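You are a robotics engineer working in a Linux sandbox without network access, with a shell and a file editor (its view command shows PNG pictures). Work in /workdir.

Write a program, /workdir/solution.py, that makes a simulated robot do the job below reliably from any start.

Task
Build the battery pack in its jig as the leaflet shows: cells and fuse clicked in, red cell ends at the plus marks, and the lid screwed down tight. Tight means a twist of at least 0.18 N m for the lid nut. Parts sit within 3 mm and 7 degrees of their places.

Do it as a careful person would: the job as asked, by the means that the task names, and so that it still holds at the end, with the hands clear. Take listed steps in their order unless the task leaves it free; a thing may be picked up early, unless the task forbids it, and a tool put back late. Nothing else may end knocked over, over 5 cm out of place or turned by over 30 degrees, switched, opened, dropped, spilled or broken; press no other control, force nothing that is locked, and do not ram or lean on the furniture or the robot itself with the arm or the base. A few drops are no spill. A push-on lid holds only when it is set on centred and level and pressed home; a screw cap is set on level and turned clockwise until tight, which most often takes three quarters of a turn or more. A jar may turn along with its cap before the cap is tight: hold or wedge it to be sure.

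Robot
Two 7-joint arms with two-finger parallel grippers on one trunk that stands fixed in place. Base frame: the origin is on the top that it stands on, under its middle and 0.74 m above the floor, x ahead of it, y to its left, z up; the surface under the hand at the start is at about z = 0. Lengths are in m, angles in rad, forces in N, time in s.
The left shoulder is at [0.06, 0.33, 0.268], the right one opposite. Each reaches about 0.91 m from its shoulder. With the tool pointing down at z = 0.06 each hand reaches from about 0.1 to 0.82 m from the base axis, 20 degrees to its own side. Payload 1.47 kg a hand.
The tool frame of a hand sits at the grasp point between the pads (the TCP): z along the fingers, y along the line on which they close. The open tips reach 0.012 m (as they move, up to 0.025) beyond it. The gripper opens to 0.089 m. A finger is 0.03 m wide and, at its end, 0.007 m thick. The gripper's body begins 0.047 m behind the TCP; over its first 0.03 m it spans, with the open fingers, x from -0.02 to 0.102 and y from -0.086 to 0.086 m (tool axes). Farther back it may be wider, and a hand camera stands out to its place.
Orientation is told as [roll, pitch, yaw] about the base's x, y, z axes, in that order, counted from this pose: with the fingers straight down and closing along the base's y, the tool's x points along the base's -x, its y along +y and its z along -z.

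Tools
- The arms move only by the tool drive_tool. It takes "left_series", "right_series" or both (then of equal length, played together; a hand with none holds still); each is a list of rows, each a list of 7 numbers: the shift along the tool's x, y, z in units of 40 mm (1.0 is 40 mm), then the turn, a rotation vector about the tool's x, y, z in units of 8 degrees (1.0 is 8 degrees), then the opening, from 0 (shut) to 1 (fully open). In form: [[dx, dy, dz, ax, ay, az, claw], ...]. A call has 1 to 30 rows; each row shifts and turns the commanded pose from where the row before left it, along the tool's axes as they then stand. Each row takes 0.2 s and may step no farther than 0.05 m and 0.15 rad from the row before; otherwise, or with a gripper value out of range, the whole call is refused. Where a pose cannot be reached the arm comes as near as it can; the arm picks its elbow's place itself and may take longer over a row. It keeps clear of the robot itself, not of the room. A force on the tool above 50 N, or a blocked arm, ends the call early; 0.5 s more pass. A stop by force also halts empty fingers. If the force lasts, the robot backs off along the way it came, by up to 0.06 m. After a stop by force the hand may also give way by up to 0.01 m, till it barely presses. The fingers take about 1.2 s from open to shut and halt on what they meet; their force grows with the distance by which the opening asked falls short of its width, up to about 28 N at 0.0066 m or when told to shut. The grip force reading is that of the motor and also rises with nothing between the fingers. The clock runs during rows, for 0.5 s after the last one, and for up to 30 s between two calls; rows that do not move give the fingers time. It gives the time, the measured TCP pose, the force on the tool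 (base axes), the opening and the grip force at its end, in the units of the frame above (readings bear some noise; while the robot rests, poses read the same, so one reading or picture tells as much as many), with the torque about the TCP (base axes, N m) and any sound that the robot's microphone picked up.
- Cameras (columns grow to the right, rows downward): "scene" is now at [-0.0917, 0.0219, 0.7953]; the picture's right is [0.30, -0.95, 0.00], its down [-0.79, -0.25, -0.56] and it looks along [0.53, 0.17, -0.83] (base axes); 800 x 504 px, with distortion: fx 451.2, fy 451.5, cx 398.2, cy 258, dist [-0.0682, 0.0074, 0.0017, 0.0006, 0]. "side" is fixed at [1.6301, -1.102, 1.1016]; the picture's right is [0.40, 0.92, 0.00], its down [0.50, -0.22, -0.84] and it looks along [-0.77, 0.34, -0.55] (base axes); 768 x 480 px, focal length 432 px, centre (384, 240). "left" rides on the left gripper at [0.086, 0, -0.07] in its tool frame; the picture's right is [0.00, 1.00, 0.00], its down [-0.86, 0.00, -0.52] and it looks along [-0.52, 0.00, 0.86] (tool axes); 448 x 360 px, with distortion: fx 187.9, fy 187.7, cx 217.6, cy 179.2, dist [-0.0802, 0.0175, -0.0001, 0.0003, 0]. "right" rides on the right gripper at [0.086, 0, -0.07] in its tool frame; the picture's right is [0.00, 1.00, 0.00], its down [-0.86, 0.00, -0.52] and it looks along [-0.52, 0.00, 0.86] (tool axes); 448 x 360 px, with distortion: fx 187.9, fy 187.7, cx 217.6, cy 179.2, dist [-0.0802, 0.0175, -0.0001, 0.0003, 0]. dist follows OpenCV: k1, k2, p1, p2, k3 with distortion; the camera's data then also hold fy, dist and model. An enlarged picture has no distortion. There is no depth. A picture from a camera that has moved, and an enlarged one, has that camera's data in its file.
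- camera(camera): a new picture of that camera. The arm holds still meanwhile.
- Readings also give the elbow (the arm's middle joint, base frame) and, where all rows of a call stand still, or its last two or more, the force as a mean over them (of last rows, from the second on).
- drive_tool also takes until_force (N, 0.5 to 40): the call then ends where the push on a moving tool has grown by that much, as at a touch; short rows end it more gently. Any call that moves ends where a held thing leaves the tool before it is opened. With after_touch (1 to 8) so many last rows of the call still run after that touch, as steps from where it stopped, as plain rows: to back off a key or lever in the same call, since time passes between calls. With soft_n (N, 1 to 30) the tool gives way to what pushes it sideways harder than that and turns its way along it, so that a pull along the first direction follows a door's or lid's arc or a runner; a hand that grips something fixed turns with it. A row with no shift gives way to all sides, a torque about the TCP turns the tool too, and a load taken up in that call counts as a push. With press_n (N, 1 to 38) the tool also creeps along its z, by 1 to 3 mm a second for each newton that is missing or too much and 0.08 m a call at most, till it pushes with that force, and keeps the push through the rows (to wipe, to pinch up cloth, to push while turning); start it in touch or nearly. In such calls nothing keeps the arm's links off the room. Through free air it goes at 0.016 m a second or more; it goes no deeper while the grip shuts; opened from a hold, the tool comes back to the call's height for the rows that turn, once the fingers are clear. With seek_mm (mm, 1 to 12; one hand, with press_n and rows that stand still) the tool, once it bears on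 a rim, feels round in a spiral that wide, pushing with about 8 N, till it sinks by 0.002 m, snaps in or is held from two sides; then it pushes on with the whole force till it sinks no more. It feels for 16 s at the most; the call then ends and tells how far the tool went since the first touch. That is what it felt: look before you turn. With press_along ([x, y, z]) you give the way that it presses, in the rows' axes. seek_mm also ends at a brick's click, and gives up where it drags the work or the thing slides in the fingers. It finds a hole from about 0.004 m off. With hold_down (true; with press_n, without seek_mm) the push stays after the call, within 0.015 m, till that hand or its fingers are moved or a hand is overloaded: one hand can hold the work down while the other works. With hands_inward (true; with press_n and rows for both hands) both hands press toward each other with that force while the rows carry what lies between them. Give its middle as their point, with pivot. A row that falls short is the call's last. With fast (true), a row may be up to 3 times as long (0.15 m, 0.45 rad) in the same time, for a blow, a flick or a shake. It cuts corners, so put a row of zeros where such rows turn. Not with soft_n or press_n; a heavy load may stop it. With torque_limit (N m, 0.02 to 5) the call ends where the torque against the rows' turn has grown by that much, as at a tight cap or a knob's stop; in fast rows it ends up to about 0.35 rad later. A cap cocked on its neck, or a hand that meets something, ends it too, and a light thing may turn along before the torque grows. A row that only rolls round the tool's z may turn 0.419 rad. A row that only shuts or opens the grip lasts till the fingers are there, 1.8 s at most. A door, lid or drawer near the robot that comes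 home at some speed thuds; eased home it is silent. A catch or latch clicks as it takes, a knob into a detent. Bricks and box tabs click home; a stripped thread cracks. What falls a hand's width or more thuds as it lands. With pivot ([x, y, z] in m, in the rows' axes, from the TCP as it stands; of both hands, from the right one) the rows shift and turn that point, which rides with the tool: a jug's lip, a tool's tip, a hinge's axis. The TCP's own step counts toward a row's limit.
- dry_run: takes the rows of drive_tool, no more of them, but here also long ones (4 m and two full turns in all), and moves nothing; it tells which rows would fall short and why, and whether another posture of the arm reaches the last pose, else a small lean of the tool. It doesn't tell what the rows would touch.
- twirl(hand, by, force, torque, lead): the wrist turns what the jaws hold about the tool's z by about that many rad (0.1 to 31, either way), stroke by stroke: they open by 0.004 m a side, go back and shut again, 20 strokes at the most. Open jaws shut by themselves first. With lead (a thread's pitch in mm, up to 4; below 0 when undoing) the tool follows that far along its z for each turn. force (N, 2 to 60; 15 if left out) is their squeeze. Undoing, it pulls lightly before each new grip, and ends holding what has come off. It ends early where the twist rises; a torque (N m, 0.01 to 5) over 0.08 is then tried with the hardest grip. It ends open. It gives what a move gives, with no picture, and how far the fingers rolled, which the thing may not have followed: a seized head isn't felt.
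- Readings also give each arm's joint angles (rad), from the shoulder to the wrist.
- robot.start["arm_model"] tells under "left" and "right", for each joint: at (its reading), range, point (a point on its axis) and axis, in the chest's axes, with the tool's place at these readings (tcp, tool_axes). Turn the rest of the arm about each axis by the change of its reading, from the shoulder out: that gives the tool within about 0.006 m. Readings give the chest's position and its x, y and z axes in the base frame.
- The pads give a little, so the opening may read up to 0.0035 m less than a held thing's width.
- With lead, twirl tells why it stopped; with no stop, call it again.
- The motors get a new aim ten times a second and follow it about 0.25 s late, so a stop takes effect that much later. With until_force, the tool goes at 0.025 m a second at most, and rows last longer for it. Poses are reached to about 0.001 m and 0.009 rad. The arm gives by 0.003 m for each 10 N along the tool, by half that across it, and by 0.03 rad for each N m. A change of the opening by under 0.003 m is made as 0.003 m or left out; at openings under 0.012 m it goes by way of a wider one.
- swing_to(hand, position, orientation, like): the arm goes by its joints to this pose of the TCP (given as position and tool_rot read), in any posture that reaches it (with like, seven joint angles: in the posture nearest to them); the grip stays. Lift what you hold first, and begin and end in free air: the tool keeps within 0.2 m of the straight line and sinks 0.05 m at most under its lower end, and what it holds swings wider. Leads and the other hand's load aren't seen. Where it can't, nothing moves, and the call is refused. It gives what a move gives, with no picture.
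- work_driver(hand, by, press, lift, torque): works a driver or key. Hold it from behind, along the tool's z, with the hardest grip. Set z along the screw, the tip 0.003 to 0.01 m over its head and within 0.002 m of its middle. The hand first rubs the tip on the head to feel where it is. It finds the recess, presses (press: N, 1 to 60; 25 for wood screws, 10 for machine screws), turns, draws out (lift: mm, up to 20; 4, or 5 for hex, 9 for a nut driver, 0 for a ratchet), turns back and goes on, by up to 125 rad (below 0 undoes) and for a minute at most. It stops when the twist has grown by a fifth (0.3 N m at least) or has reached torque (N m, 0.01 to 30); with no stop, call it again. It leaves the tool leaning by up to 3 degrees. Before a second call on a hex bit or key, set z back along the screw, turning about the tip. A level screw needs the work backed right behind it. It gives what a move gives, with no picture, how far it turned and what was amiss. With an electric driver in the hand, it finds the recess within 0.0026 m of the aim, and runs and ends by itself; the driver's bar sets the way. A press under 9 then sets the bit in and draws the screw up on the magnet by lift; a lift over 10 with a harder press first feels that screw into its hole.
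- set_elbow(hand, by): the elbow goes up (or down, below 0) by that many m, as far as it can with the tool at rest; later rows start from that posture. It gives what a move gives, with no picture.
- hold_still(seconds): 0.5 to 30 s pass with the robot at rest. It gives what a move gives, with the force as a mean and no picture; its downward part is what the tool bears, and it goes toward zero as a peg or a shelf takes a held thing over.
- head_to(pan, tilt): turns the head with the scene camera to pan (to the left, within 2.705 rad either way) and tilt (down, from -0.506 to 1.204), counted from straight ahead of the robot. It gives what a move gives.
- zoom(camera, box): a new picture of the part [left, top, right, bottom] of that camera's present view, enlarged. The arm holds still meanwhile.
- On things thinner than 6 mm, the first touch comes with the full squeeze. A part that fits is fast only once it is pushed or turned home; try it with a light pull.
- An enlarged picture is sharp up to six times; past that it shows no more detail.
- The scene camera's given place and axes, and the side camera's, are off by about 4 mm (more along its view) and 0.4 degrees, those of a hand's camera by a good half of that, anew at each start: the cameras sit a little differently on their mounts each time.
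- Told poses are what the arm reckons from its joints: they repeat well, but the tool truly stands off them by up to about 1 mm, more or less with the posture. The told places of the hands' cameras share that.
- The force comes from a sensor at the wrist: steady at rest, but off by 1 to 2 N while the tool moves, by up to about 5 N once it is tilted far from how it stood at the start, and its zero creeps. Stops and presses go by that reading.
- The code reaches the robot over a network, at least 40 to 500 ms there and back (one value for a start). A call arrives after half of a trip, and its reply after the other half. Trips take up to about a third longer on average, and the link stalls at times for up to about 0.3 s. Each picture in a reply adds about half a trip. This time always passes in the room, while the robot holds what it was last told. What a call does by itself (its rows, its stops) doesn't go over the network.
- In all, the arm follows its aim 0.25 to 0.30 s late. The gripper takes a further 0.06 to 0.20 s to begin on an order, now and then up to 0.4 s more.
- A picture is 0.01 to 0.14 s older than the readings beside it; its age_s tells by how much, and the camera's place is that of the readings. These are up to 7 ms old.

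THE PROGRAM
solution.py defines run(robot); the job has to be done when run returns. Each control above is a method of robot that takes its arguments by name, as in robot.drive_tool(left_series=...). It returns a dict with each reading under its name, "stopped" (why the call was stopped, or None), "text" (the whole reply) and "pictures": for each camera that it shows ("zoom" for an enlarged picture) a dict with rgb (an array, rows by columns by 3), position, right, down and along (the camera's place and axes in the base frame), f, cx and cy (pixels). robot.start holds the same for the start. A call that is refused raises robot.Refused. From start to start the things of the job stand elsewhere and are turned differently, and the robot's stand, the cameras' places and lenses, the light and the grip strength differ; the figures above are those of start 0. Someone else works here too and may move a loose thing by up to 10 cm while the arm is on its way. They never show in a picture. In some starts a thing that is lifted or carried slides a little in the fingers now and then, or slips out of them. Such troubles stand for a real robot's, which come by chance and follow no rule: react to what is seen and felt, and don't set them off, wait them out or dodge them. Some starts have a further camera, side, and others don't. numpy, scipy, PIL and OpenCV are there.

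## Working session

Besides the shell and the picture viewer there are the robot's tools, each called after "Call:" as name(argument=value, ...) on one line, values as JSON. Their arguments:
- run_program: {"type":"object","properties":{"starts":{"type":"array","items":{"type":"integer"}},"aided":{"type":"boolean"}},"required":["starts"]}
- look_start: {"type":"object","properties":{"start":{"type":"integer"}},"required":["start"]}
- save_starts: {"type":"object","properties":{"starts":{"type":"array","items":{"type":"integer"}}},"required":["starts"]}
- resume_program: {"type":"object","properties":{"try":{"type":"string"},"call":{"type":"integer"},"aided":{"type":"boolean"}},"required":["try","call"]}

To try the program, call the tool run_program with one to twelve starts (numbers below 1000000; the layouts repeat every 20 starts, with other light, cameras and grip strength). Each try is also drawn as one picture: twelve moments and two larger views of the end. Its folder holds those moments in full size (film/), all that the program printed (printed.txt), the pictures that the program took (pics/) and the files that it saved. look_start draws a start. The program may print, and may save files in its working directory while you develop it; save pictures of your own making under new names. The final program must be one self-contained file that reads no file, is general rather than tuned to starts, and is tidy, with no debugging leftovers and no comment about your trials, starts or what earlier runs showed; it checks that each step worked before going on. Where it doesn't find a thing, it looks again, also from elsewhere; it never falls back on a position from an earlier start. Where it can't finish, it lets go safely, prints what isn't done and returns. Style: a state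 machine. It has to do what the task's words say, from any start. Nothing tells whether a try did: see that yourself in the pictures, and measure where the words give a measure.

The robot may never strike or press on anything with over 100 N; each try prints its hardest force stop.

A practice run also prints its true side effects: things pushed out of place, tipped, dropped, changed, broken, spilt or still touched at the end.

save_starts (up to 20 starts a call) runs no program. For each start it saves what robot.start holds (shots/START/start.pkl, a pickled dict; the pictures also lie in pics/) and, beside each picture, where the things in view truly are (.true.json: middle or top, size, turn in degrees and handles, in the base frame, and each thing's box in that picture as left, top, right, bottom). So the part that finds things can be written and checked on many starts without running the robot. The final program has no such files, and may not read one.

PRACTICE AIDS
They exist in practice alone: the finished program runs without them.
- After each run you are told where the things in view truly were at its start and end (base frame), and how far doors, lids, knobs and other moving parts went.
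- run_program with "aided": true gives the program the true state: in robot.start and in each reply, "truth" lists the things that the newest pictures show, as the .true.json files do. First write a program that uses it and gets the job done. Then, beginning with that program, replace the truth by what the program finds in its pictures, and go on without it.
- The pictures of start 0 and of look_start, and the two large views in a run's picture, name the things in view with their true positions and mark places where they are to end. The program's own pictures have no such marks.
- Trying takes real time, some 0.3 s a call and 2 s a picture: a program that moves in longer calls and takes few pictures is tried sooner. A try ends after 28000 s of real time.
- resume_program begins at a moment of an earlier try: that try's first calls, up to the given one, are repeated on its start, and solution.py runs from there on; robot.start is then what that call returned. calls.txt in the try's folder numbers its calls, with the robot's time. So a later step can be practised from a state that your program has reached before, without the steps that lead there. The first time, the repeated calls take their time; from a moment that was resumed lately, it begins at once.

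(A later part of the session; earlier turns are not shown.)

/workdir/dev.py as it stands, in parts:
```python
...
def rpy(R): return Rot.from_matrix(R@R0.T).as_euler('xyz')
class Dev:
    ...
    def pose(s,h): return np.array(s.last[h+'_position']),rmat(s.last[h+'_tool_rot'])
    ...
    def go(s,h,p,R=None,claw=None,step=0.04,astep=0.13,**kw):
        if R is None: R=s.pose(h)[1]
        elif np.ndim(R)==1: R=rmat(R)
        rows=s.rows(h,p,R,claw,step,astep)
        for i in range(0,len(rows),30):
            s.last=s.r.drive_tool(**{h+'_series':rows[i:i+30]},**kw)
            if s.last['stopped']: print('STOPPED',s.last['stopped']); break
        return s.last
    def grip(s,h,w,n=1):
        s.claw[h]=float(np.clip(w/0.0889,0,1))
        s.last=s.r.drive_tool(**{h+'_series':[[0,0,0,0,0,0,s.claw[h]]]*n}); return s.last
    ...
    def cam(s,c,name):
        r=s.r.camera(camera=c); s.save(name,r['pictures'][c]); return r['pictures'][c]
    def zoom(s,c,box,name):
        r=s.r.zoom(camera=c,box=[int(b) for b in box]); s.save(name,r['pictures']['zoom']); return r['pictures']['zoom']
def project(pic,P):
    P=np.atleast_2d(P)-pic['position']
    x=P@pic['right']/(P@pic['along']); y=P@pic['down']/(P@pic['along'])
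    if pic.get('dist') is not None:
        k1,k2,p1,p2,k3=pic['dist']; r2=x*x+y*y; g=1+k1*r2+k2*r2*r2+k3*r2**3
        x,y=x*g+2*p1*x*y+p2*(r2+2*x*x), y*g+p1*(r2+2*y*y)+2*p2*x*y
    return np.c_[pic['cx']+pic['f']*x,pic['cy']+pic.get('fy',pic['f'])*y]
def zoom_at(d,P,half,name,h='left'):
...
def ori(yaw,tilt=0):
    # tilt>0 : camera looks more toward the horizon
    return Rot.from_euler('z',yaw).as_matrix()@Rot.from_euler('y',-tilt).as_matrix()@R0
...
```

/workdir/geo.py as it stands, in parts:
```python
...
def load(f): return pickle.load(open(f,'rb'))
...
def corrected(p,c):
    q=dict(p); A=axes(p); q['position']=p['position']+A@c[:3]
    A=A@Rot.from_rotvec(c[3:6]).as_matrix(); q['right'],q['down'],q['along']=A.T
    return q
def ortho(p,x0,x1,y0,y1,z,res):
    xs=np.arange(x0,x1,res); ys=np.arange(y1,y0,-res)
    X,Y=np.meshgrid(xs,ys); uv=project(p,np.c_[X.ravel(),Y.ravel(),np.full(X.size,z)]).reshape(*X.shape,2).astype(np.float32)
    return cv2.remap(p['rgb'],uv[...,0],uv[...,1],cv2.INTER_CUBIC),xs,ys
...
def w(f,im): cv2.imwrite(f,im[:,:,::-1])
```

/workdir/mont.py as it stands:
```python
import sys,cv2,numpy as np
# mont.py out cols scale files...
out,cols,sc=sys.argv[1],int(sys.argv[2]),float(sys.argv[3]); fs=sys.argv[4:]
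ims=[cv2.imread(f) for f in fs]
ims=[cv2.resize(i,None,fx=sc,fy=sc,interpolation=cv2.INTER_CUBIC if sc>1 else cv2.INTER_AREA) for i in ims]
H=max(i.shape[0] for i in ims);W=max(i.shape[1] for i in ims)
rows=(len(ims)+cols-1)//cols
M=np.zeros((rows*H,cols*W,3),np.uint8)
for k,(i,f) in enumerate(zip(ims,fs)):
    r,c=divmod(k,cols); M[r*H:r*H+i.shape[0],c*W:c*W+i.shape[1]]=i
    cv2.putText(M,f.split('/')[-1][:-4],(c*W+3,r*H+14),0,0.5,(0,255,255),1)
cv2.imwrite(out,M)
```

```bash
cd /workdir; cat >> geo.py <<'EOF'
from scipy.ndimage import map_coordinates, gaussian_filter1d
def rect(x,n=8):
    cx,cy,z,a,b=x; t=np.linspace(-.7,.7,n); o=np.ones(n)
    P=np.r_[np.c_[t,o],np.c_[-t,-o],np.c_[o,-t],np.c_[-o,t]]*[a/2,b/2]+[cx,cy]
    T=np.r_[np.c_[o,0*o],np.c_[-o,0*o],np.c_[0*o,-o],np.c_[0*o,o]]
    return np.c_[P,np.full(len(P),z)],np.c_[T,np.zeros(len(T))]
def circ(x,n=32):
    cx,cy,z,r=x; t=np.linspace(0,2*np.pi,n,endpoint=False)
    return np.c_[cx+r*np.cos(t),cy+r*np.sin(t),z+0*t],np.c_[-np.sin(t),np.cos(t),0*t]
def efit(pics,model,x0,ranges=(0.0012,0.0007,0.0004,0.0003)):
    x=np.array(x0,float)
    for R in ranges:
        obs=[]
        P,T=model(x)
        for p in pics:
            uv=project(p,P); t=project(p,P+T*1e-4)-uv; t/=np.linalg.norm(t,axis=1)[:,None]; n=np.c_[-t[:,1],t[:,0]]
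            H,W=p['rgb'].shape[:2]
            ok=(uv>5).all(1)&(uv[:,0]<W-5)&(uv[:,1]<H-5)
            if ok.sum()<5: continue
            sc=p['f']/np.mean((P-p['position'])@p['along'])
            s=np.arange(-R*sc-1,R*sc+1.01,0.25)
            q=uv[:,None]+n[:,None]*s[None,:,None]
            prof=sum(np.stack([map_coordinates(p['rgb'][...,c].astype(float),[q[...,1]+k*t[:,1:2],q[...,0]+k*t[:,0:1]],order=1,mode='nearest') for c in range(3)],-1) for k in(-1,0,1))
            g=np.linalg.norm(gaussian_filter1d(prof,3,axis=1,order=1),axis=2)
            j=g.argmax(1); ok&=(j>3)&(j<len(s)-4)
            obs.append((p,ok,uv+n*s[j][:,None],n,sc))
        def res(x):
            P,_=model(x); return np.concatenate([(((project(p,P)-f)*n).sum(1)/sc*1000)[ok] for p,ok,f,n,sc in obs])
        s=least_squares(res,x,loss='cauchy',f_scale=0.15,x_scale=0.001); x=s.x
    return x,np.median(abs(s.fun)),len(s.fun)
def draw(p,polys,scale=2):
    im=cv2.resize(p['rgb'],None,fx=scale,fy=scale,interpolation=cv2.INTER_CUBIC)
    for P in polys:
        for u in (project(p,P)+0.5)*scale-0.5:
            if abs(u).max()<5000: cv2.circle(im,(int(round(u[0]*4)),int(round(u[1]*4))),4,(0,255,0),-1,cv2.LINE_AA,2)
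    return im
def sweep(pics,x0,x1,y0,y1,zs):
    out=[]
    for z in zs:
        ims=[cv2.GaussianBlur(ortho(p,x0,x1,y0,y1,z,0.0001)[0].astype(np.float32).mean(2),(0,0),1.5) for p in pics]
        gs=[np.dstack([cv2.Sobel(i,-1,1,0),cv2.Sobel(i,-1,0,1)]) for i in ims]
        gs=[g/np.linalg.norm(g) for g in gs]
        out.append(np.linalg.norm(sum(gs))/len(gs))
    return np.array(out)
EOF
cat > t3.py <<'EOF'
from geo import *
c=np.load('tmp/c0.npy')
ps={f.split('/')[-1][:-4]:corrected(load(f),c) for f in sorted(glob.glob('runs/006_start0/out/v*_[0-9].pkl')+glob.glob('runs/004_start0/out/[cd][1-9].pkl'))}
A=[ps[n] for n in('v00_0','v01_0','v03_0','v05_0','v06_0','c1','c5')]
zs=np.arange(0.008,0.056,0.0005)
for name,b in dict(fuse=(0.306,0.332,0.166,0.178),seat=(0.292,0.320,0.136,0.164),pad=(0.335,0.345,0.169,0.179),pin=(0.355,0.362,0.170,0.178),stud=(0.296,0.311,0.177,0.191),stud2=(0.296,0.311,0.109,0.123),wall=(0.33,0.37,0.191,0.198),clip=(0.370,0.376,0.168,0.182),contact=(0.377,0.392,0.181,0.188)).items():
    s=sweep(A,*b,zs); pk=[(round(zs[i]*1000,1),round(s[i],2)) for i in range(1,len(s)-1) if s[i]>s[i-1] and s[i]>s[i+1]]
    print(name,sorted(pk,key=lambda a:-a[1])[:4])
EOF
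python3 t3.py | sed 's/np.float64//g;s/np.float32//g'
```

```text
fuse [((21.5), (0.72)), ((14.5), (0.66)), ((9.0), (0.51)), ((26.0), (0.46))]
seat [((19.0), (0.87)), ((9.5), (0.43)), ((14.0), (0.43)), ((36.0), (0.4))]
pad [((17.0), (0.76)), ((21.0), (0.49)), ((36.0), (0.43)), ((38.0), (0.43))]
pin [((23.5), (0.64)), ((17.0), (0.56)), ((38.5), (0.48)), ((37.5), (0.47))]
stud [((14.0), (0.47)), ((17.5), (0.45)), ((23.0), (0.44)), ((25.0), (0.43))]
stud2 [((35.5), (0.65)), ((25.0), (0.52)), ((14.0), (0.5)), ((15.0), (0.5))]
wall []
clip [((14.5), (0.63)), ((23.5), (0.62)), ((20.0), (0.53)), ((27.0), (0.45))]
contact [((10.0), (0.48)), ((12.5), (0.46)), ((19.0), (0.41))]/workdir/geo.py:72: RuntimeWarning: invalid value encountered in divide
  gs=[g/np.linalg.norm(g) for g in gs]
```

```bash
cd /workdir; cat > t3.py <<'EOF'
from geo import *
np.set_printoptions(suppress=True,linewidth=150)
c=np.load('tmp/c0.npy')
ps={f.split('/')[-1][:-4]:corrected(load(f),c) for f in sorted(glob.glob('runs/006_start0/out/v*_[0-9].pkl')+glob.glob('runs/004_start0/out/[cd][1-9].pkl'))}
A=[ps[n] for n in('v01_0','v03_0','v05_0','v06_0','c1','c5')]
D=[ps[n] for n in('v01_3','v03_3','v02_2','v04_1','v07_2','v08_1')]
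B=[ps[n] for n in('v01_1','v03_1','v05_1','v06_1','c4','c6','v06_0')]
M=dict(fuse=(rect,A,[.319,.1715,.0215,.022,.0078]),seat=(rect,A,[.3055,.150,.019,.0235,.023]),seat_in=(rect,A,[.3055,.150,.019,.02,.02]),
 pad1=(circ,A,[.340,.174,.017,.0032]),pad2=(circ,A,[.358,.126,.017,.0032]),pin1=(circ,A,[.358,.174,.0235,.0015]),pin2=(circ,A,[.340,.126,.0235,.0015]),
 post1=(circ,A,[.303,.183,.036,.0068]),post2=(circ,A,[.303,.117,.036,.0068]),post3=(circ,D,[.651,.183,.036,.0068]),post4=(circ,D,[.651,.117,.036,.0068]),
 stud1=(circ,A,[.303,.183,.048,.002]),stud2=(circ,A,[.303,.117,.048,.002]),stud3=(circ,D,[.651,.183,.048,.002]),stud4=(circ,D,[.651,.117,.048,.002]),
 strip=(rect,B,[.3845,.15,.015,.019,.065]),clip=(rect,B,[.3735,.175,.0235,.002,.011]),contact=(rect,B,[.3845,.184,.032,.011,.002]),red=(rect,B,[.3845,.1105,.0325,.016,.005]),minus=(rect,B,[.3845,.1687,.0155,.009,.004]))
polys=[]
for n,(m,V,x0) in M.items():
    x,e,k=efit(V,m,x0); print(n,np.round(x*1000,2),round(e,2),k); polys.append(m(x)[0])
w('tmp/a.png',np.vstack([np.hstack([draw(ps[n],polys,1.7)[:600] for n in r]) for r in(('v01_0','v05_0'),('c5','v06_0'),('v01_3','v04_1'))]))
EOF
python3 t3.py
```

```text
fuse [319.15 171.32  22.08  23.67   7.99] 0.1 189
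seat [305.51 150.31  18.86  23.03  22.53] 0.09 192
seat_in [306.3  149.5   18.83  21.44  20.94] 0.09 192
pad1 [340.42 174.31  17.32   3.22] 0.09 191
pad2 [358.34 126.35  17.35   3.2 ] 0.09 191
pin1 [358.41 174.31  23.32   1.97] 0.09 188
pin2 [340.36 126.38  23.31   1.98] 0.1 192
post1 [301.28 184.3   35.14   7.04] 0.08 122
post2 [301.32 116.36  35.45   7.07] 0.1 151
post3 [653.17 184.    35.6    6.91] 0.11 122
post4 [653.43 116.21  35.31   7.08] 0.1 186
stud1 [302.93 183.36  47.1    2.61] 0.15 101
stud2 [301.13 116.32  45.21   2.  ] 0.05 101
stud3 [652.7  183.3   46.46   1.99] 0.11 114
stud4 [653.44 116.2   45.33   1.99] 0.1 188
strip [384.34 150.35  14.42  19.41  66.21] 0.12 208
clip [373.35 175.27  24.27   2.26  10.49] 0.09 203
contact [384.39 183.88  29.6   10.81   0.01] 0.1 224
red [384.21 111.11  31.93  15.6    5.51] 0.06 158
minus [384.48 168.62  15.57   8.88   4.29] 0.08 224
```

View /workdir/tmp/a.png

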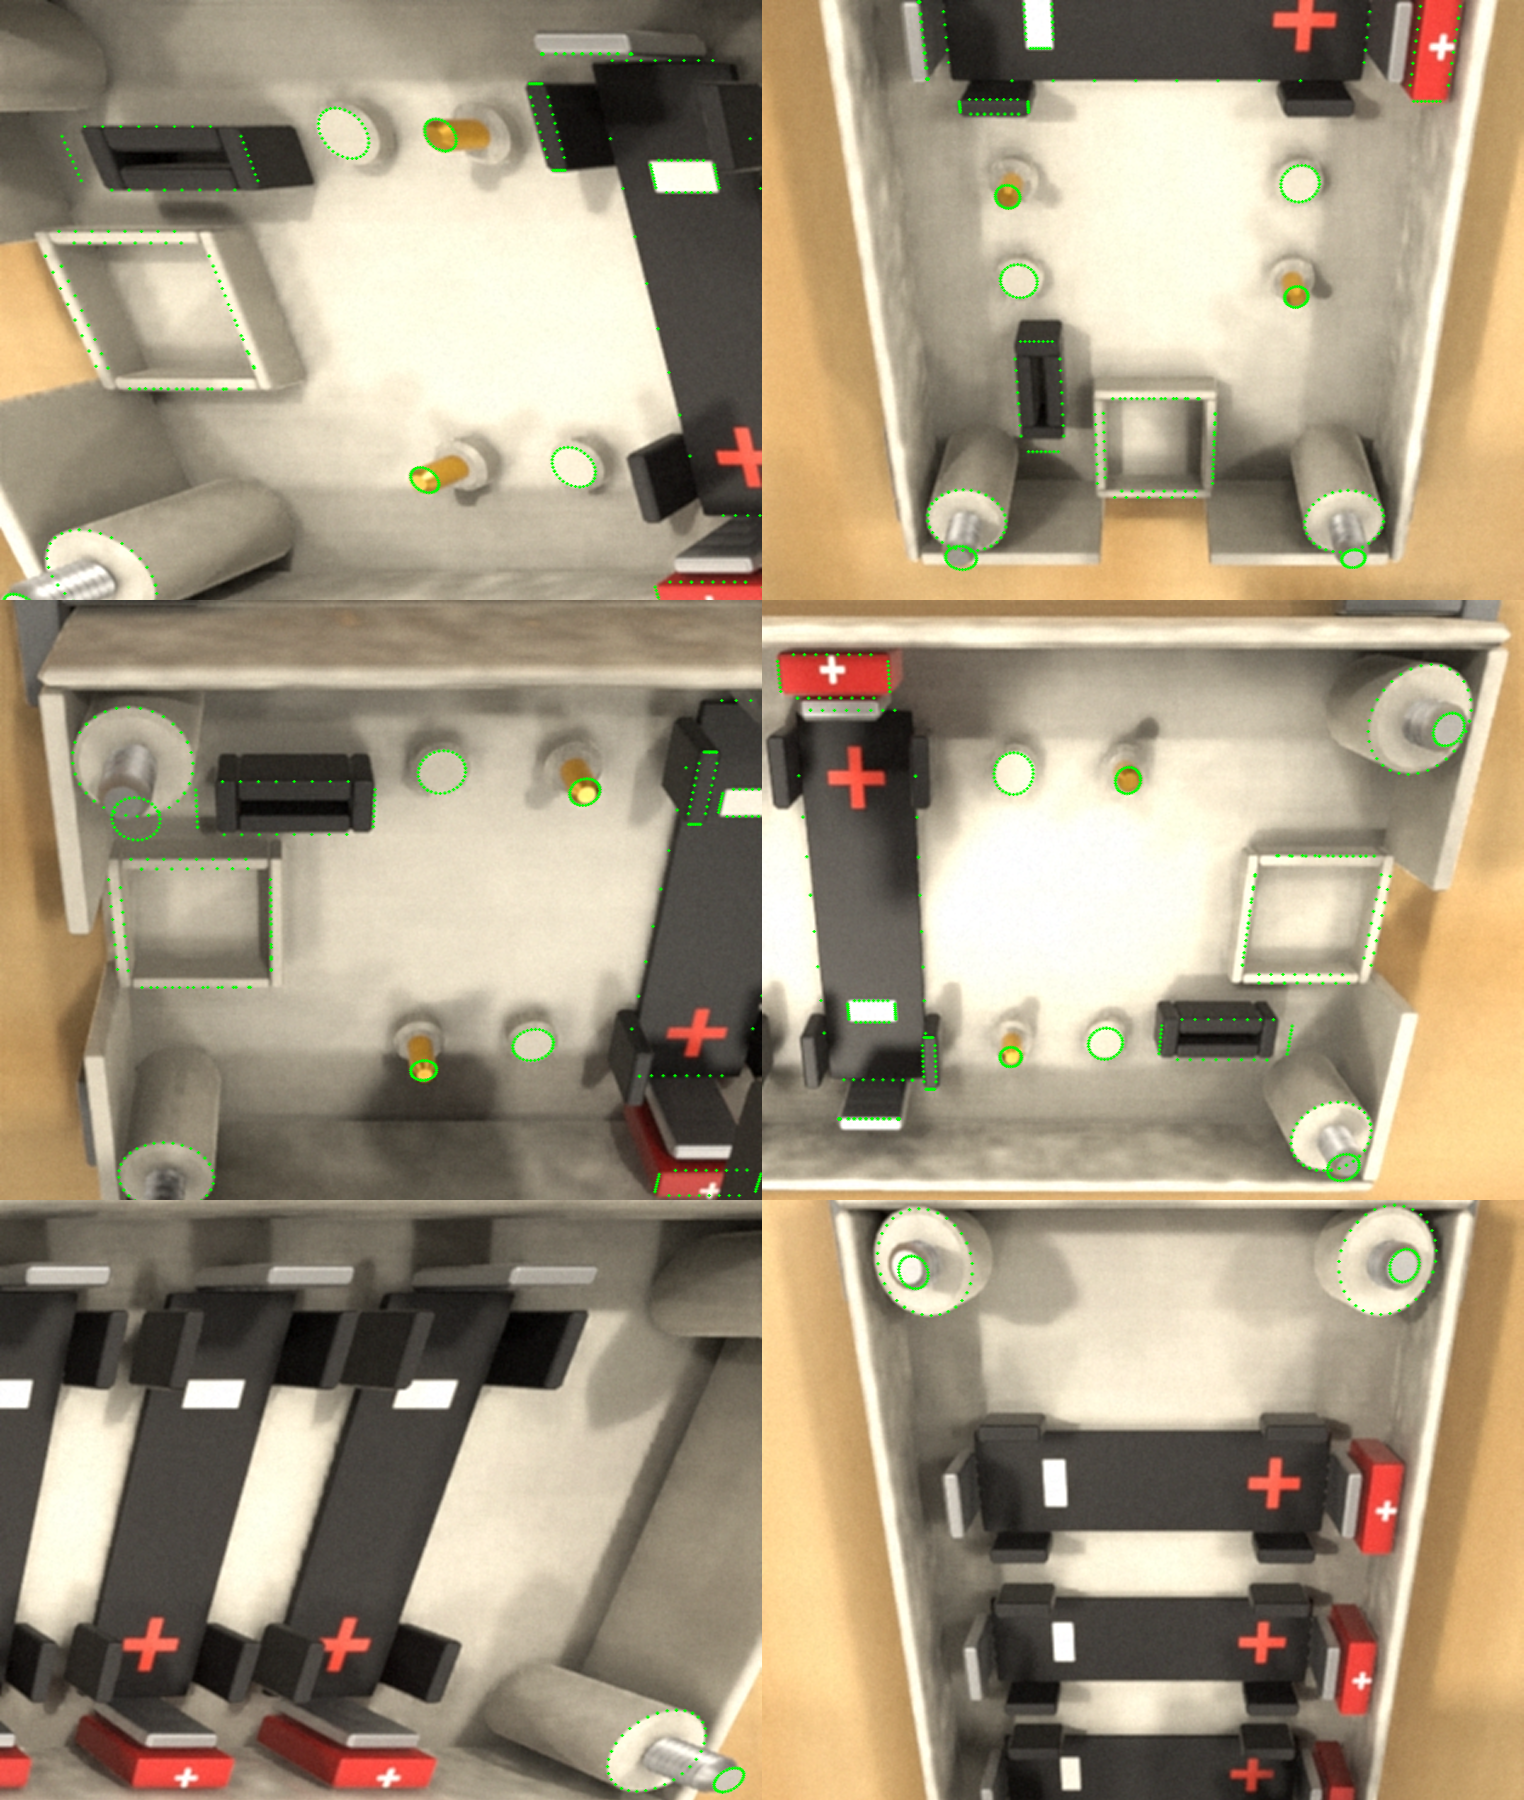

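```bash
cd /workdir; cat >> dev.py <<'EOF'
def down(d,dist,step=0.001,h='left',**kw):
    p,R=d.pose(h); n=int(np.ceil(abs(dist)/step))
    return d.go(h,p-[0,0,dist],R,step=abs(dist)/n*1.0001,**kw)
Dev.down=down
def fine(d,p,R,h='left',n=2):
    for i in range(n): d.go(h,p,R)
Dev.fine=fine
def show(s,tag,h='left'):
    l=s.last
    print(tag,'t',l['clock'],'p',l[h+'_position'],'r',l[h+'_tool_rot'],'F',l[h+'_force'],'T',l[h+'_torque'],'w',l[h+'_width'],'g',l[h+'_grasp_force'],l['stopped'] or '',[x for x in l['text'].split('\n') if not x.startswith(('left','right','chest','clock','head','stopped'))] or '')
Dev.show=show
EOF
cat > solution.py <<'EOF'
import sys,os,time
sys.path.insert(0,'/workdir')
from dev import *
def run(robot):
    d=Dev(robot); L='left'; Y=ori(-np.pi/2)
    d.go('right',[0.45,-0.35,0.35])
    d.go(L,[0.40,0.22,0.20],Y)
    d.go(L,[0.32,0.225,0.10],Y)
    d.go(L,[0.40,0.225,0.10],ori(-np.pi/2))
    for w in (0.0889,0.05,0.026,0.018,0.005,0):
        d.go(L,[0.45,0.224,0.06],Y); d.grip(L,w); d.show(f'w{w}')
        d.cam(L,f'f{w}'); 
        d.zoom(L,[158,170,278,266],f'fz{w}')
        d.go(L,[0.45,0.224,0.040],Y)
        d.down(0.024,until_force=3); d.show('touch')
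        d.last=robot.hold_still(seconds=0.5); d.show('  still')
    print(d.last['text'])
    # one cell
    d.go(L,[0.45,0.224,0.12],Y,claw=0.035/0.0889)
    P=ori(-np.pi)
    d.go(L,[0.7473,0.2973,0.10],P); d.show('over')
    d.cam(L,'p0'); d.zoom_at([0.747,0.297,0.017],0.05,'p1')
    d.fine([0.7473,0.2973,0.037],P); d.show('at')
    d.zoom_at([0.747,0.297,0.017],0.05,'p2')
    d.grip(L,0); d.show('shut')
    d.go(L,[0.7473,0.2973,0.10],P); d.show('up')
    d.zoom_at([0.747,0.297,0.08],0.05,'p3')
    d.go(L,[0.6153,0.1503,0.10],Y)
    d.fine([0.6153,0.1503,0.066],Y); d.show('over bay')
    d.zoom_at([0.6153,0.15,0.035],0.05,'p4')
    d.go(L,[0.6153,0.1503,0.058],Y)
    for i in range(14):
        d.down(0.0015); d.show('dn')
        if abs(d.last['left_force'][2])>30: break
    d.zoom_at([0.6153,0.15,0.025],0.05,'p5')
    d.grip(L,0.025); d.show('open')
    d.down(-0.04,0.01)
    d.zoom_at([0.6153,0.15,0.025],0.05,'p6')
EOF
```

```text
(no output)
```

Call:
run_program(starts=[0])

```text
start 0: the program ran to its end; ended at 105 s after 79 calls; force stops 0; side effects: none; picture: runs/007_start0/film.png
truly, at the start (base frame, m): protection board middle [0.232, 0.105, 0.023], turned 180.0 degrees; output module middle [0.213, 0.185, 0.019], turned -180.0 degrees; battery case lid middle [0.487, 0.3, 0.031], turned -180.0 degrees; pack cell middle [0.747, 0.334, 0.017], turned -90.0 degrees; pack cell middle [0.747, 0.297, 0.017], turned 90.0 degrees; pack cell middle [0.747, 0.26, 0.017], turned 90.0 degrees; pack cell middle [0.747, 0.223, 0.017], turned -90.0 degrees; pack cell middle [0.747, 0.186, 0.017], turned 90.0 degrees; pack cell middle [0.747, 0.149, 0.017], turned -90.0 degrees; pack cell middle [0.747, 0.112, 0.017], turned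 -90.0 degrees; pack cell middle [0.747, 0.075, 0.017], turned 90.0 degrees; pack fuse middle [0.167, 0.105, 0.02], turned -180.0 degrees; lid nut middle [0.242, 0.33, 0.016], turned -180.0 degrees; lid nut middle [0.18, 0.33, 0.016], turned -180.0 degrees; lid nut middle [0.242, 0.265, 0.016], turned -180.0 degrees; lid nut middle [0.18, 0.265, 0.016], turned -180.0 degrees
truly, at the end (base frame, m): protection board middle [0.232, 0.105, 0.023], turned 180.0 degrees; output module middle [0.214, 0.185, 0.019], turned 180.0 degrees; battery case lid middle [0.487, 0.3, 0.031], turned 180.0 degrees; pack cell middle [0.747, 0.335, 0.017], turned -90.0 degrees; pack cell middle [0.616, 0.15, 0.023], turned -180.0 degrees; pack cell middle [0.747, 0.261, 0.017], turned 90.0 degrees; pack cell middle [0.747, 0.223, 0.017], turned -90.0 degrees; pack cell middle [0.747, 0.186, 0.017], turned 90.0 degrees; pack cell middle [0.747, 0.149, 0.017], turned -90.0 degrees; pack cell middle [0.747, 0.112, 0.017], turned -90.0 degrees; pack cell middle [0.747, 0.075, 0.017], turned 90.0 degrees; pack fuse middle [0.167, 0.105, 0.02], turned -180.0 degrees; lid nut middle [0.242, 0.33, 0.016], turned 180.0 degrees; lid nut middle [0.242, 0.265, 0.016], turned 180.0 degrees; lid nut middle [0.18, 0.265, 0.016], turned 180.0 degrees; battery case middle [0.477, 0.15, 0.026], turned -180.0 degrees
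, 0.0], [0.0, 0.0, 1.0]]
head pan, tilt: [0.309, 0.977]
over t 68.9 p [0.7471, 0.2983, 0.0989] r [0.009, -0.005, -3.141] F [-0.3, -0.6, 0.1] T [0.09, -0.04, 0.0] w 0.0348 g 0.0  
at t 72.0 p [0.7483, 0.2972, 0.0409] r [-0.002, 0.007, -3.137] F [-2.8, 1.2, 11.6] T [0.03, 0.09, 0.0] w 0.0348 g 0.1  
shut t 74.1 p [0.7468, 0.2972, 0.0349] r [-0.002, 0.002, 3.138] F [0.2, -0.3, 3.2] T [0.06, -0.06, 0.0] w 0.018 g 27.6  
up t 75.3 p [0.7466, 0.2976, 0.0981] r [-0.002, -0.002, 3.138] F [0.3, -0.4, -0.6] T [0.05, 0.05, -0.01] w 0.018 g 28.1  
over bay t 81.4 p [0.6156, 0.1503, 0.0663] r [-0.002, 0.001, -1.569] F [0.2, -0.6, -0.6] T [0.09, 0.04, -0.02] w 0.018 g 28.1  
dn t 84.1 p [0.6155, 0.1509, 0.0565] r [0.002, -0.007, -1.571] F [0.2, -0.3, -0.3] T [0.05, 0.03, 0.0] w 0.018 g 28.0  
dn t 85.3 p [0.6152, 0.1505, 0.0552] r [0.002, -0.007, -1.571] F [0.3, -0.5, -0.5] T [0.09, 0.05, -0.01] w 0.018 g 28.0  
dn t 86.5 p [0.6152, 0.1507, 0.0541] r [0.002, -0.007, -1.571] F [0.4, -0.5, -0.4] T [0.06, 0.07, 0.0] w 0.018 g 28.2  
dn t 87.7 p [0.6153, 0.1508, 0.0523] r [0.002, -0.007, -1.571] F [0.4, -0.6, -0.3] T [0.1, 0.06, 0.0] w 0.018 g 27.5  
dn t 89.0 p [0.6153, 0.1507, 0.0512] r [0.002, -0.007, -1.571] F [0.2, -0.6, -0.3] T [0.09, 0.03, 0.0] w 0.018 g 28.3  
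dn t 90.2 p [0.6151, 0.1508, 0.0499] r [0.002, -0.007, -1.571] F [0.1, -0.6, -0.2] T [0.08, 0.04, 0.0] w 0.018 g 28.2  
dn t 91.4 p [0.6155, 0.1506, 0.0486] r [0.002, -0.007, -1.571] F [0.3, -0.6, -0.4] T [0.08, 0.04, -0.01] w 0.018 g 28.3  
dn t 92.6 p [0.6155, 0.1507, 0.0478] r [0.002, -0.007, -1.571] F [-0.5, -0.1, 1.8] T [0.06, 0.06, -0.01] w 0.018 g 27.8  
dn t 93.8 p [0.6157, 0.1505, 0.0471] r [0.002, -0.007, -1.571] F [-0.9, 0.1, 3.4] T [0.06, 0.05, -0.01] w 0.018 g 27.4  
dn t 95.1 p [0.6157, 0.1505, 0.0463] r [0.002, -0.007, -1.571] F [-1.6, 0.3, 5.0] T [0.11, 0.08, -0.02] w 0.018 g 28.0  
dn t 96.3 p [0.6157, 0.1505, 0.0463] r [0.002, -0.007, -1.571] F [-2.5, 1.0, 6.5] T [0.04, 0.09, -0.01] w 0.018 g 28.2  
dn t 97.5 p [0.6158, 0.1505, 0.0438] r [0.002, -0.007, -1.571] F [-1.7, 0.6, 4.3] T [0.07, 0.09, -0.02] w 0.018 g 28.5  
dn t 98.7 p [0.6155, 0.1505, 0.0423] r [0.002, -0.007, -1.569] F [-1.7, 0.6, 4.4] T [0.08, 0.08, -0.01] w 0.018 g 27.5  
dn t 99.9 p [0.6158, 0.1505, 0.0408] r [0.002, -0.007, -1.569] F [-2.7, 1.1, 6.9] T [0.11, 0.12, -0.02] w 0.018 g 27.7  ['heard: snap']
open t 102.2 p [0.6158, 0.1505, 0.0407] r [0.002, -0.007, -1.569] F [0.3, -0.6, 0.4] T [0.09, 0.05, -0.01] w 0.0249 g 0.1
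```

```bash
cd /workdir; R=$(ls -d runs/* | tail -1); cut -c1-230 $R/printed.txt | grep -v '^left\|^right\|^chest'; cd $R/out;  python3 /workdir/mont.py /workdir/tmp/b.png 4 0.9 f0.0889.png fz0.05.png fz0.026.png fz0.018.png fz0.005.png fz0.png p1.png p2.png p3.png p4.png p5.png p6.png
```

```text
w0.0889 t 11.3 p [0.4499, 0.2247, 0.0598] r [0.003, 0.002, -1.567] F [-0.3, -0.2, 0.2] T [0.03, -0.03, 0.0] w 0.0889 g 0.0  
STOPPED stopped in row 23 (left hand): the force on the tool changed by as much as was asked; the commanded pose now lies on the row's line, as far along as the tool got
touch t 18.7 p [0.4503, 0.2241, 0.0206] r [-0.003, 0.0, -1.568] F [-0.5, -0.5, 1.3] T [0.12, 0.0, 0.02] w 0.0889 g 0.1 stopped in row 23 (left hand): the force on the tool changed by as much as was asked; the commanded pose now li
  still t 20.0 p [0.4504, 0.2241, 0.0206] r [-0.003, 0.0, -1.568] F [-0.4, -0.5, 1.3] T [0.1, 0.03, 0.02] w 0.0889 g 0.1  
w0.05 t 22.8 p [0.4495, 0.2237, 0.0597] r [0.002, 0.003, -1.575] F [0.0, -0.4, 0.0] T [0.06, 0.01, 0.0] w 0.0499 g 0.1  
STOPPED stopped in row 11 (left hand): the force on the tool changed by as much as was asked; the commanded pose now lies on the row's line, as far along as the tool got
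touch t 27.9 p [0.4508, 0.2242, 0.0311] r [-0.005, 0.0, -1.566] F [-0.2, -0.4, 0.3] T [0.07, -0.02, 0.0] w 0.0499 g 0.1 stopped in row 11 (left hand): the force on the tool changed by as much as was asked; the commanded pose now l
  still t 29.2 p [0.4499, 0.224, 0.0313] r [-0.005, 0.0, -1.566] F [0.0, -0.7, 0.2] T [0.11, -0.01, -0.01] w 0.0499 g 0.1  
w0.026 t 31.8 p [0.4503, 0.2244, 0.0602] r [0.005, -0.004, -1.573] F [0.1, -0.6, -0.1] T [0.11, 0.01, 0.0] w 0.026 g 0.1  
STOPPED stopped in row 9 (left hand): the force on the tool changed by as much as was asked; the commanded pose now lies on the row's line, as far along as the tool got
touch t 36.4 p [0.4503, 0.2245, 0.0333] r [-0.005, 0.002, -1.573] F [0.3, -0.5, 0.6] T [0.08, 0.05, 0.0] w 0.026 g 0.1 stopped in row 9 (left hand): the force on the tool changed by as much as was asked; the commanded pose now lie
  still t 37.7 p [0.4493, 0.2239, 0.0331] r [-0.005, 0.002, -1.573] F [0.2, -0.6, 0.1] T [0.1, 0.03, -0.01] w 0.026 g 0.0  
w0.018 t 39.9 p [0.4502, 0.2244, 0.0603] r [0.005, -0.003, -1.573] F [-0.1, -0.6, 0.0] T [0.09, -0.01, 0.0] w 0.018 g 0.0  
STOPPED stopped in row 9 (left hand): the force on the tool changed by as much as was asked; the commanded pose now lies on the row's line, as far along as the tool got
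touch t 44.5 p [0.4504, 0.2232, 0.0335] r [0.002, 0.003, -1.564] F [0.2, -0.4, 1.4] T [0.07, 0.08, -0.01] w 0.018 g 0.2 stopped in row 9 (left hand): the force on the tool changed by as much as was asked; the commanded pose now li
  still t 45.9 p [0.4504, 0.2233, 0.0335] r [0.004, 0.005, -1.564] F [0.4, -0.5, 0.9] T [0.08, 0.08, 0.0] w 0.018 g 0.0  
w0.005 t 48.3 p [0.4499, 0.2251, 0.0597] r [-0.003, -0.004, -1.572] F [0.2, -0.6, 0.0] T [0.09, 0.04, -0.01] w 0.004 g 0.1  
STOPPED stopped in row 10 (left hand): the force on the tool changed by as much as was asked; the commanded pose now lies on the row's line, as far along as the tool got
touch t 53.2 p [0.4504, 0.2235, 0.0329] r [-0.003, -0.004, -1.572] F [0.0, -0.6, 0.1] T [0.11, 0.01, 0.0] w 0.004 g 0.0 stopped in row 10 (left hand): the force on the tool changed by as much as was asked; the commanded pose now l
  still t 54.5 p [0.4504, 0.2235, 0.0329] r [-0.003, -0.004, -1.572] F [0.1, -0.6, -0.1] T [0.1, 0.04, 0.01] w 0.004 g 0.1  
w0 t 57.0 p [0.4494, 0.2242, 0.0604] r [0.001, 0.009, -1.572] F [0.1, -0.5, 0.1] T [0.09, 0.02, 0.0] w 0.0 g 22.5  
STOPPED stopped in row 12 (left hand): the force on the tool changed by as much as was asked; the commanded pose now lies on the row's line, as far along as the tool got
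touch t 62.3 p [0.4504, 0.2231, 0.0325] r [0.0, 0.0, -1.571] F [-0.1, -0.7, 1.2] T [0.09, 0.03, 0.0] w 0.0 g 22.0 stopped in row 12 (left hand): the force on the tool changed by as much as was asked; the commanded pose now lies on
  still t 63.6 p [0.4505, 0.2232, 0.0325] r [0.0, 0.0, -1.571] F [0.3, -0.4, 0.3] T [0.07, 0.05, 0.0] w 0.0 g 23.1  
clock: 63.6
head pan, tilt: [0.309, 0.977]
over t 68.9 p [0.7471, 0.2983, 0.0989] r [0.009, -0.005, -3.141] F [-0.3, -0.6, 0.1] T [0.09, -0.04, 0.0] w 0.0348 g 0.0  
at t 72.0 p [0.7483, 0.2972, 0.0409] r [-0.002, 0.007, -3.137] F [-2.8, 1.2, 11.6] T [0.03, 0.09, 0.0] w 0.0348 g 0.1  
shut t 74.1 p [0.7468, 0.2972, 0.0349] r [-0.002, 0.002, 3.138] F [0.2, -0.3, 3.2] T [0.06, -0.06, 0.0] w 0.018 g 27.6  
up t 75.3 p [0.7466, 0.2976, 0.0981] r [-0.002, -0.002, 3.138] F [0.3, -0.4, -0.6] T [0.05, 0.05, -0.01] w 0.018 g 28.1  
over bay t 81.4 p [0.6156, 0.1503, 0.0663] r [-0.002, 0.001, -1.569] F [0.2, -0.6, -0.6] T [0.09, 0.04, -0.02] w 0.018 g 28.1  
dn t 84.1 p [0.6155, 0.1509, 0.0565] r [0.002, -0.007, -1.571] F [0.2, -0.3, -0.3] T [0.05, 0.03, 0.0] w 0.018 g 28.0  
dn t 85.3 p [0.6152, 0.1505, 0.0552] r [0.002, -0.007, -1.571] F [0.3, -0.5, -0.5] T [0.09, 0.05, -0.01] w 0.018 g 28.0  
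dn t 86.5 p [0.6152, 0.1507, 0.0541] r [0.002, -0.007, -1.571] F [0.4, -0.5, -0.4] T [0.06, 0.07, 0.0] w 0.018 g 28.2  
dn t 87.7 p [0.6153, 0.1508, 0.0523] r [0.002, -0.007, -1.571] F [0.4, -0.6, -0.3] T [0.1, 0.06, 0.0] w 0.018 g 27.5  
dn t 89.0 p [0.6153, 0.1507, 0.0512] r [0.002, -0.007, -1.571] F [0.2, -0.6, -0.3] T [0.09, 0.03, 0.0] w 0.018 g 28.3  
dn t 90.2 p [0.6151, 0.1508, 0.0499] r [0.002, -0.007, -1.571] F [0.1, -0.6, -0.2] T [0.08, 0.04, 0.0] w 0.018 g 28.2  
dn t 91.4 p [0.6155, 0.1506, 0.0486] r [0.002, -0.007, -1.571] F [0.3, -0.6, -0.4] T [0.08, 0.04, -0.01] w 0.018 g 28.3  
dn t 92.6 p [0.6155, 0.1507, 0.0478] r [0.002, -0.007, -1.571] F [-0.5, -0.1, 1.8] T [0.06, 0.06, -0.01] w 0.018 g 27.8  
dn t 93.8 p [0.6157, 0.1505, 0.0471] r [0.002, -0.007, -1.571] F [-0.9, 0.1, 3.4] T [0.06, 0.05, -0.01] w 0.018 g 27.4  
dn t 95.1 p [0.6157, 0.1505, 0.0463] r [0.002, -0.007, -1.571] F [-1.6, 0.3, 5.0] T [0.11, 0.08, -0.02] w 0.018 g 28.0  
dn t 96.3 p [0.6157, 0.1505, 0.0463] r [0.002, -0.007, -1.571] F [-2.5, 1.0, 6.5] T [0.04, 0.09, -0.01] w 0.018 g 28.2  
dn t 97.5 p [0.6158, 0.1505, 0.0438] r [0.002, -0.007, -1.571] F [-1.7, 0.6, 4.3] T [0.07, 0.09, -0.02] w 0.018 g 28.5  
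dn t 98.7 p [0.6155, 0.1505, 0.0423] r [0.002, -0.007, -1.569] F [-1.7, 0.6, 4.4] T [0.08, 0.08, -0.01] w 0.018 g 27.5  
dn t 99.9 p [0.6158, 0.1505, 0.0408] r [0.002, -0.007, -1.569] F [-2.7, 1.1, 6.9] T [0.11, 0.12, -0.02] w 0.018 g 27.7  ['heard: snap']
open t 102.2 p [0.6158, 0.1505, 0.0407] r [0.002, -0.007, -1.569] F [0.3, -0.6, 0.4] T [0.09, 0.05, -0.01] w 0.0249 g 0.1  
```

View /workdir/tmp/b.png

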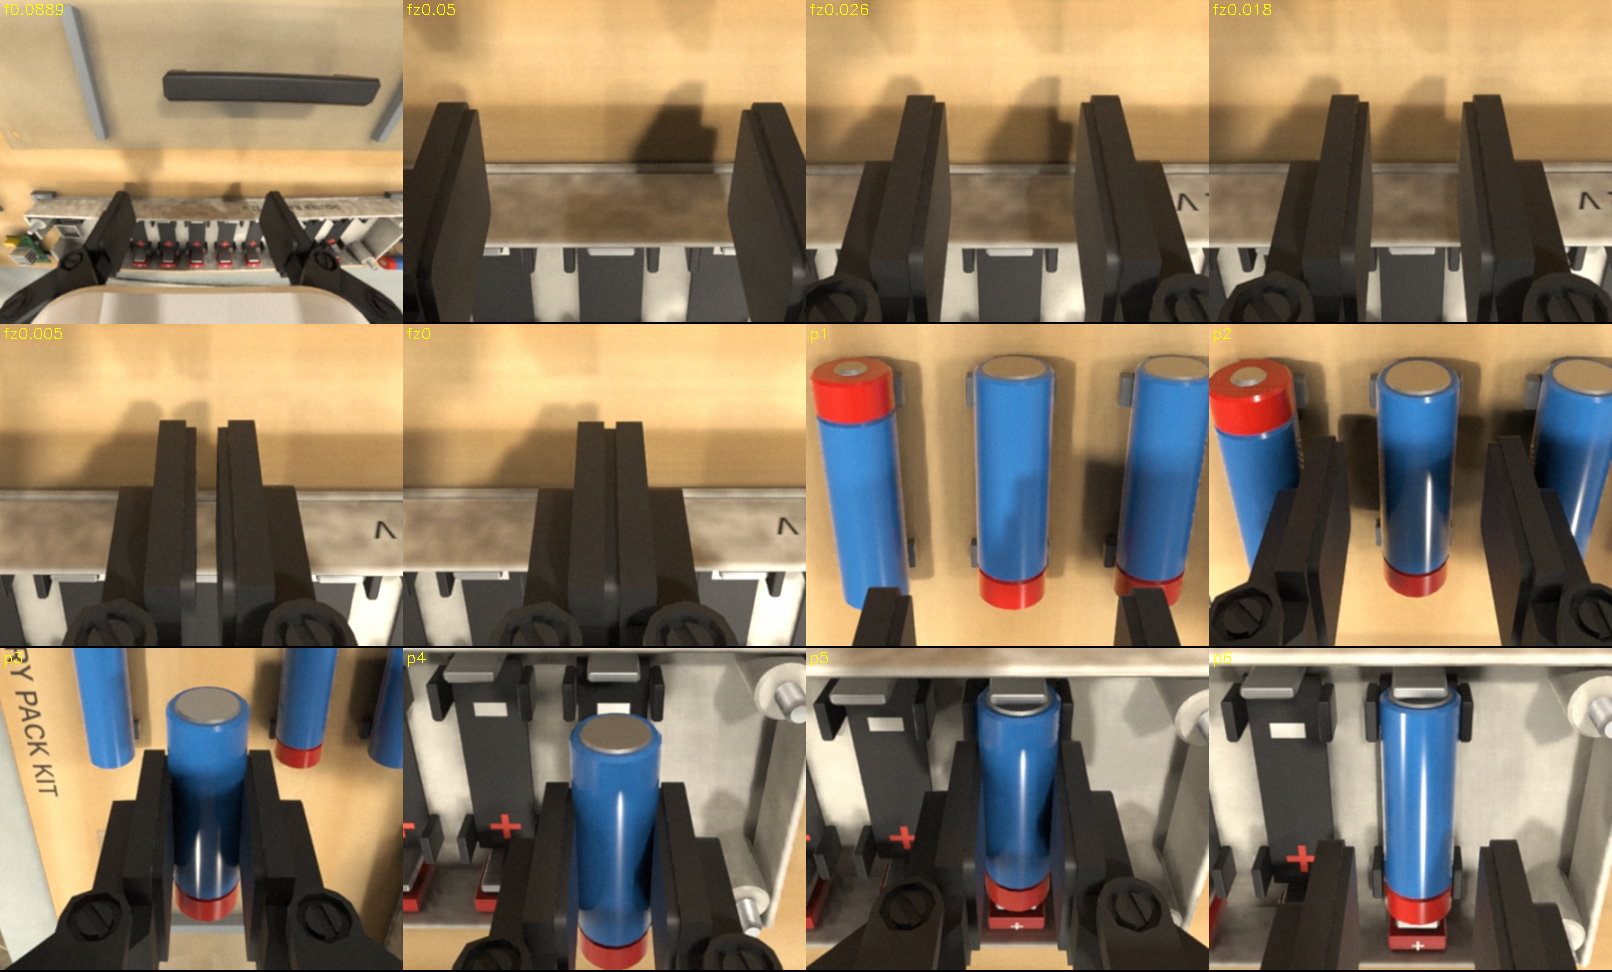

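```bash
cd /workdir; cat >> dev.py <<'EOF'
from scipy.optimize import least_squares
def fk(robot,h,q):
    m=robot.start['arm_model'][h]; R=np.eye(3); t=np.zeros(3)
    for a,p,q0,qi in zip(m['axis'],m['point'],m['at'],q):
        a=np.array(a);r=Rot.from_rotvec(a/np.linalg.norm(a)*(qi-q0)).as_matrix()
        t=t+R@(p-r@p); R=R@r
    return R@m['tcp']+t+robot.start['chest position'], R@np.array(m['tool_axes']).T
def ik(robot,h,p,yaw,tilt=0,q3=0):
    s=1 if h=='right' else -1
    az=np.arctan2(p[1]+s*0.33,p[0]-0.06); R=ori(yaw,tilt)
    q7=(s*(az-yaw)+2*np.pi)%(2*np.pi)-np.pi
    def res(x):
        q=np.insert(x,2,q3); P,Q=fk(robot,h,q)
        return np.r_[P-p,0.2*Rot.from_matrix(Q.T@R).as_rotvec()]
    r=least_squares(res,[s*az,0.2,1.2,0,1.0,q7])
    return [float(x) for x in np.insert(r.x,2,q3)],np.linalg.norm(r.fun)
def swing(d,h,p,yaw,tilt=0,q3=0):
    q,e=ik(d.r,h,np.array(p),yaw,tilt,q3)
    try:
        d.last=d.r.swing_to(hand=h,position=list(map(float,p)),orientation=[float(x) for x in rpy(ori(yaw,tilt))],like=q)
        print('swing',h,p,np.round(q,2),round(e,4),'->',d.last[h+'_joint angles'],d.last[h+'_position'],d.last['clock'])
    except d.r.Refused as ex: print('REFUSED',h,p,np.round(q,2),ex)
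Dev.swing=swing
def dry(d,h,p,yaw,tilt=0,claw=0.4):
    p0,Ra=d.pose(h); R=ori(yaw,tilt)
    y0=d.last[h+'_tool_rot'][2]; dy=(yaw-y0+np.pi)%(2*np.pi)-np.pi
    r1=Rot.from_matrix(Ra.T@R).as_rotvec()
    rows=[[*(Ra.T@(np.array([p[0],p[1],0.12])-p0)/0.04),*(r1/np.radians(8)),claw],[*(R.T@[0,0,(p[2]-0.12)/0.04]),0,0,0,claw]]
    r=d.r.dry_run(**{h+'_series':[[float(x) for x in r] for r in rows]}); t=r['text']
    for a,b in(('hand would fall short','short'),('(1 is at the shoulder)',''),('no clear posture reaches the last pose from here','NO'),('it does with the tool turned by','tilt'),('rad about the base axes',''),('the arm would meet the','meet')): t=t.replace(a,b)
    print('DRY',h,p,round(yaw,2),tilt,t[:200].replace('\n',' / '))
Dev.dry=dry
EOF
cat > solution.py <<'EOF'
import sys,os,time
sys.path.insert(0,'/workdir')
from dev import *
def run(robot):
    d=Dev(robot); L='left'; pi=np.pi
    d.swing('right',[0.40,-0.30,0.38],pi)
    d.swing(L,[0.33,0.30,0.15],-pi)
    d.cam(L,'n0'); d.zoom_at([0.242,0.33,0.016],0.025,'n1'); d.zoom_at([0.18,0.265,0.016],0.025,'n2')
    d.zoom('scene',[260,270,460,400],'n3')
    d.grip(L,0.036)
    for p in ([0.18,0.33,0.036],[0.18,0.265,0.036],[0.242,0.33,0.036]):
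        for yaw in(-pi,-pi-0.6,-pi+0.6):
            for tilt in (0,0.2): d.dry(L,p,yaw,tilt)
    for park in ([0.35,0.62,0.25],[0.06,0.72,0.25]):
        d.swing(L,park,-pi/2)
        d.swing('right',[0.26,0.15,0.25],-pi/2); d.grip('right',0.036)
        d.cam('scene','s%.2f'%park[0])
        for p in ([0.18,0.33,0.036],[0.18,0.265,0.036]):
            for yaw in(-pi/2,-pi,-0.1,-2.4): d.dry('right',p,yaw)
    for p in ([0.301,0.184,0.06],[0.301,0.116,0.06],[0.653,0.116,0.06]): d.dry('right',p,-pi/2)
EOF
```

```text
(no output)
```

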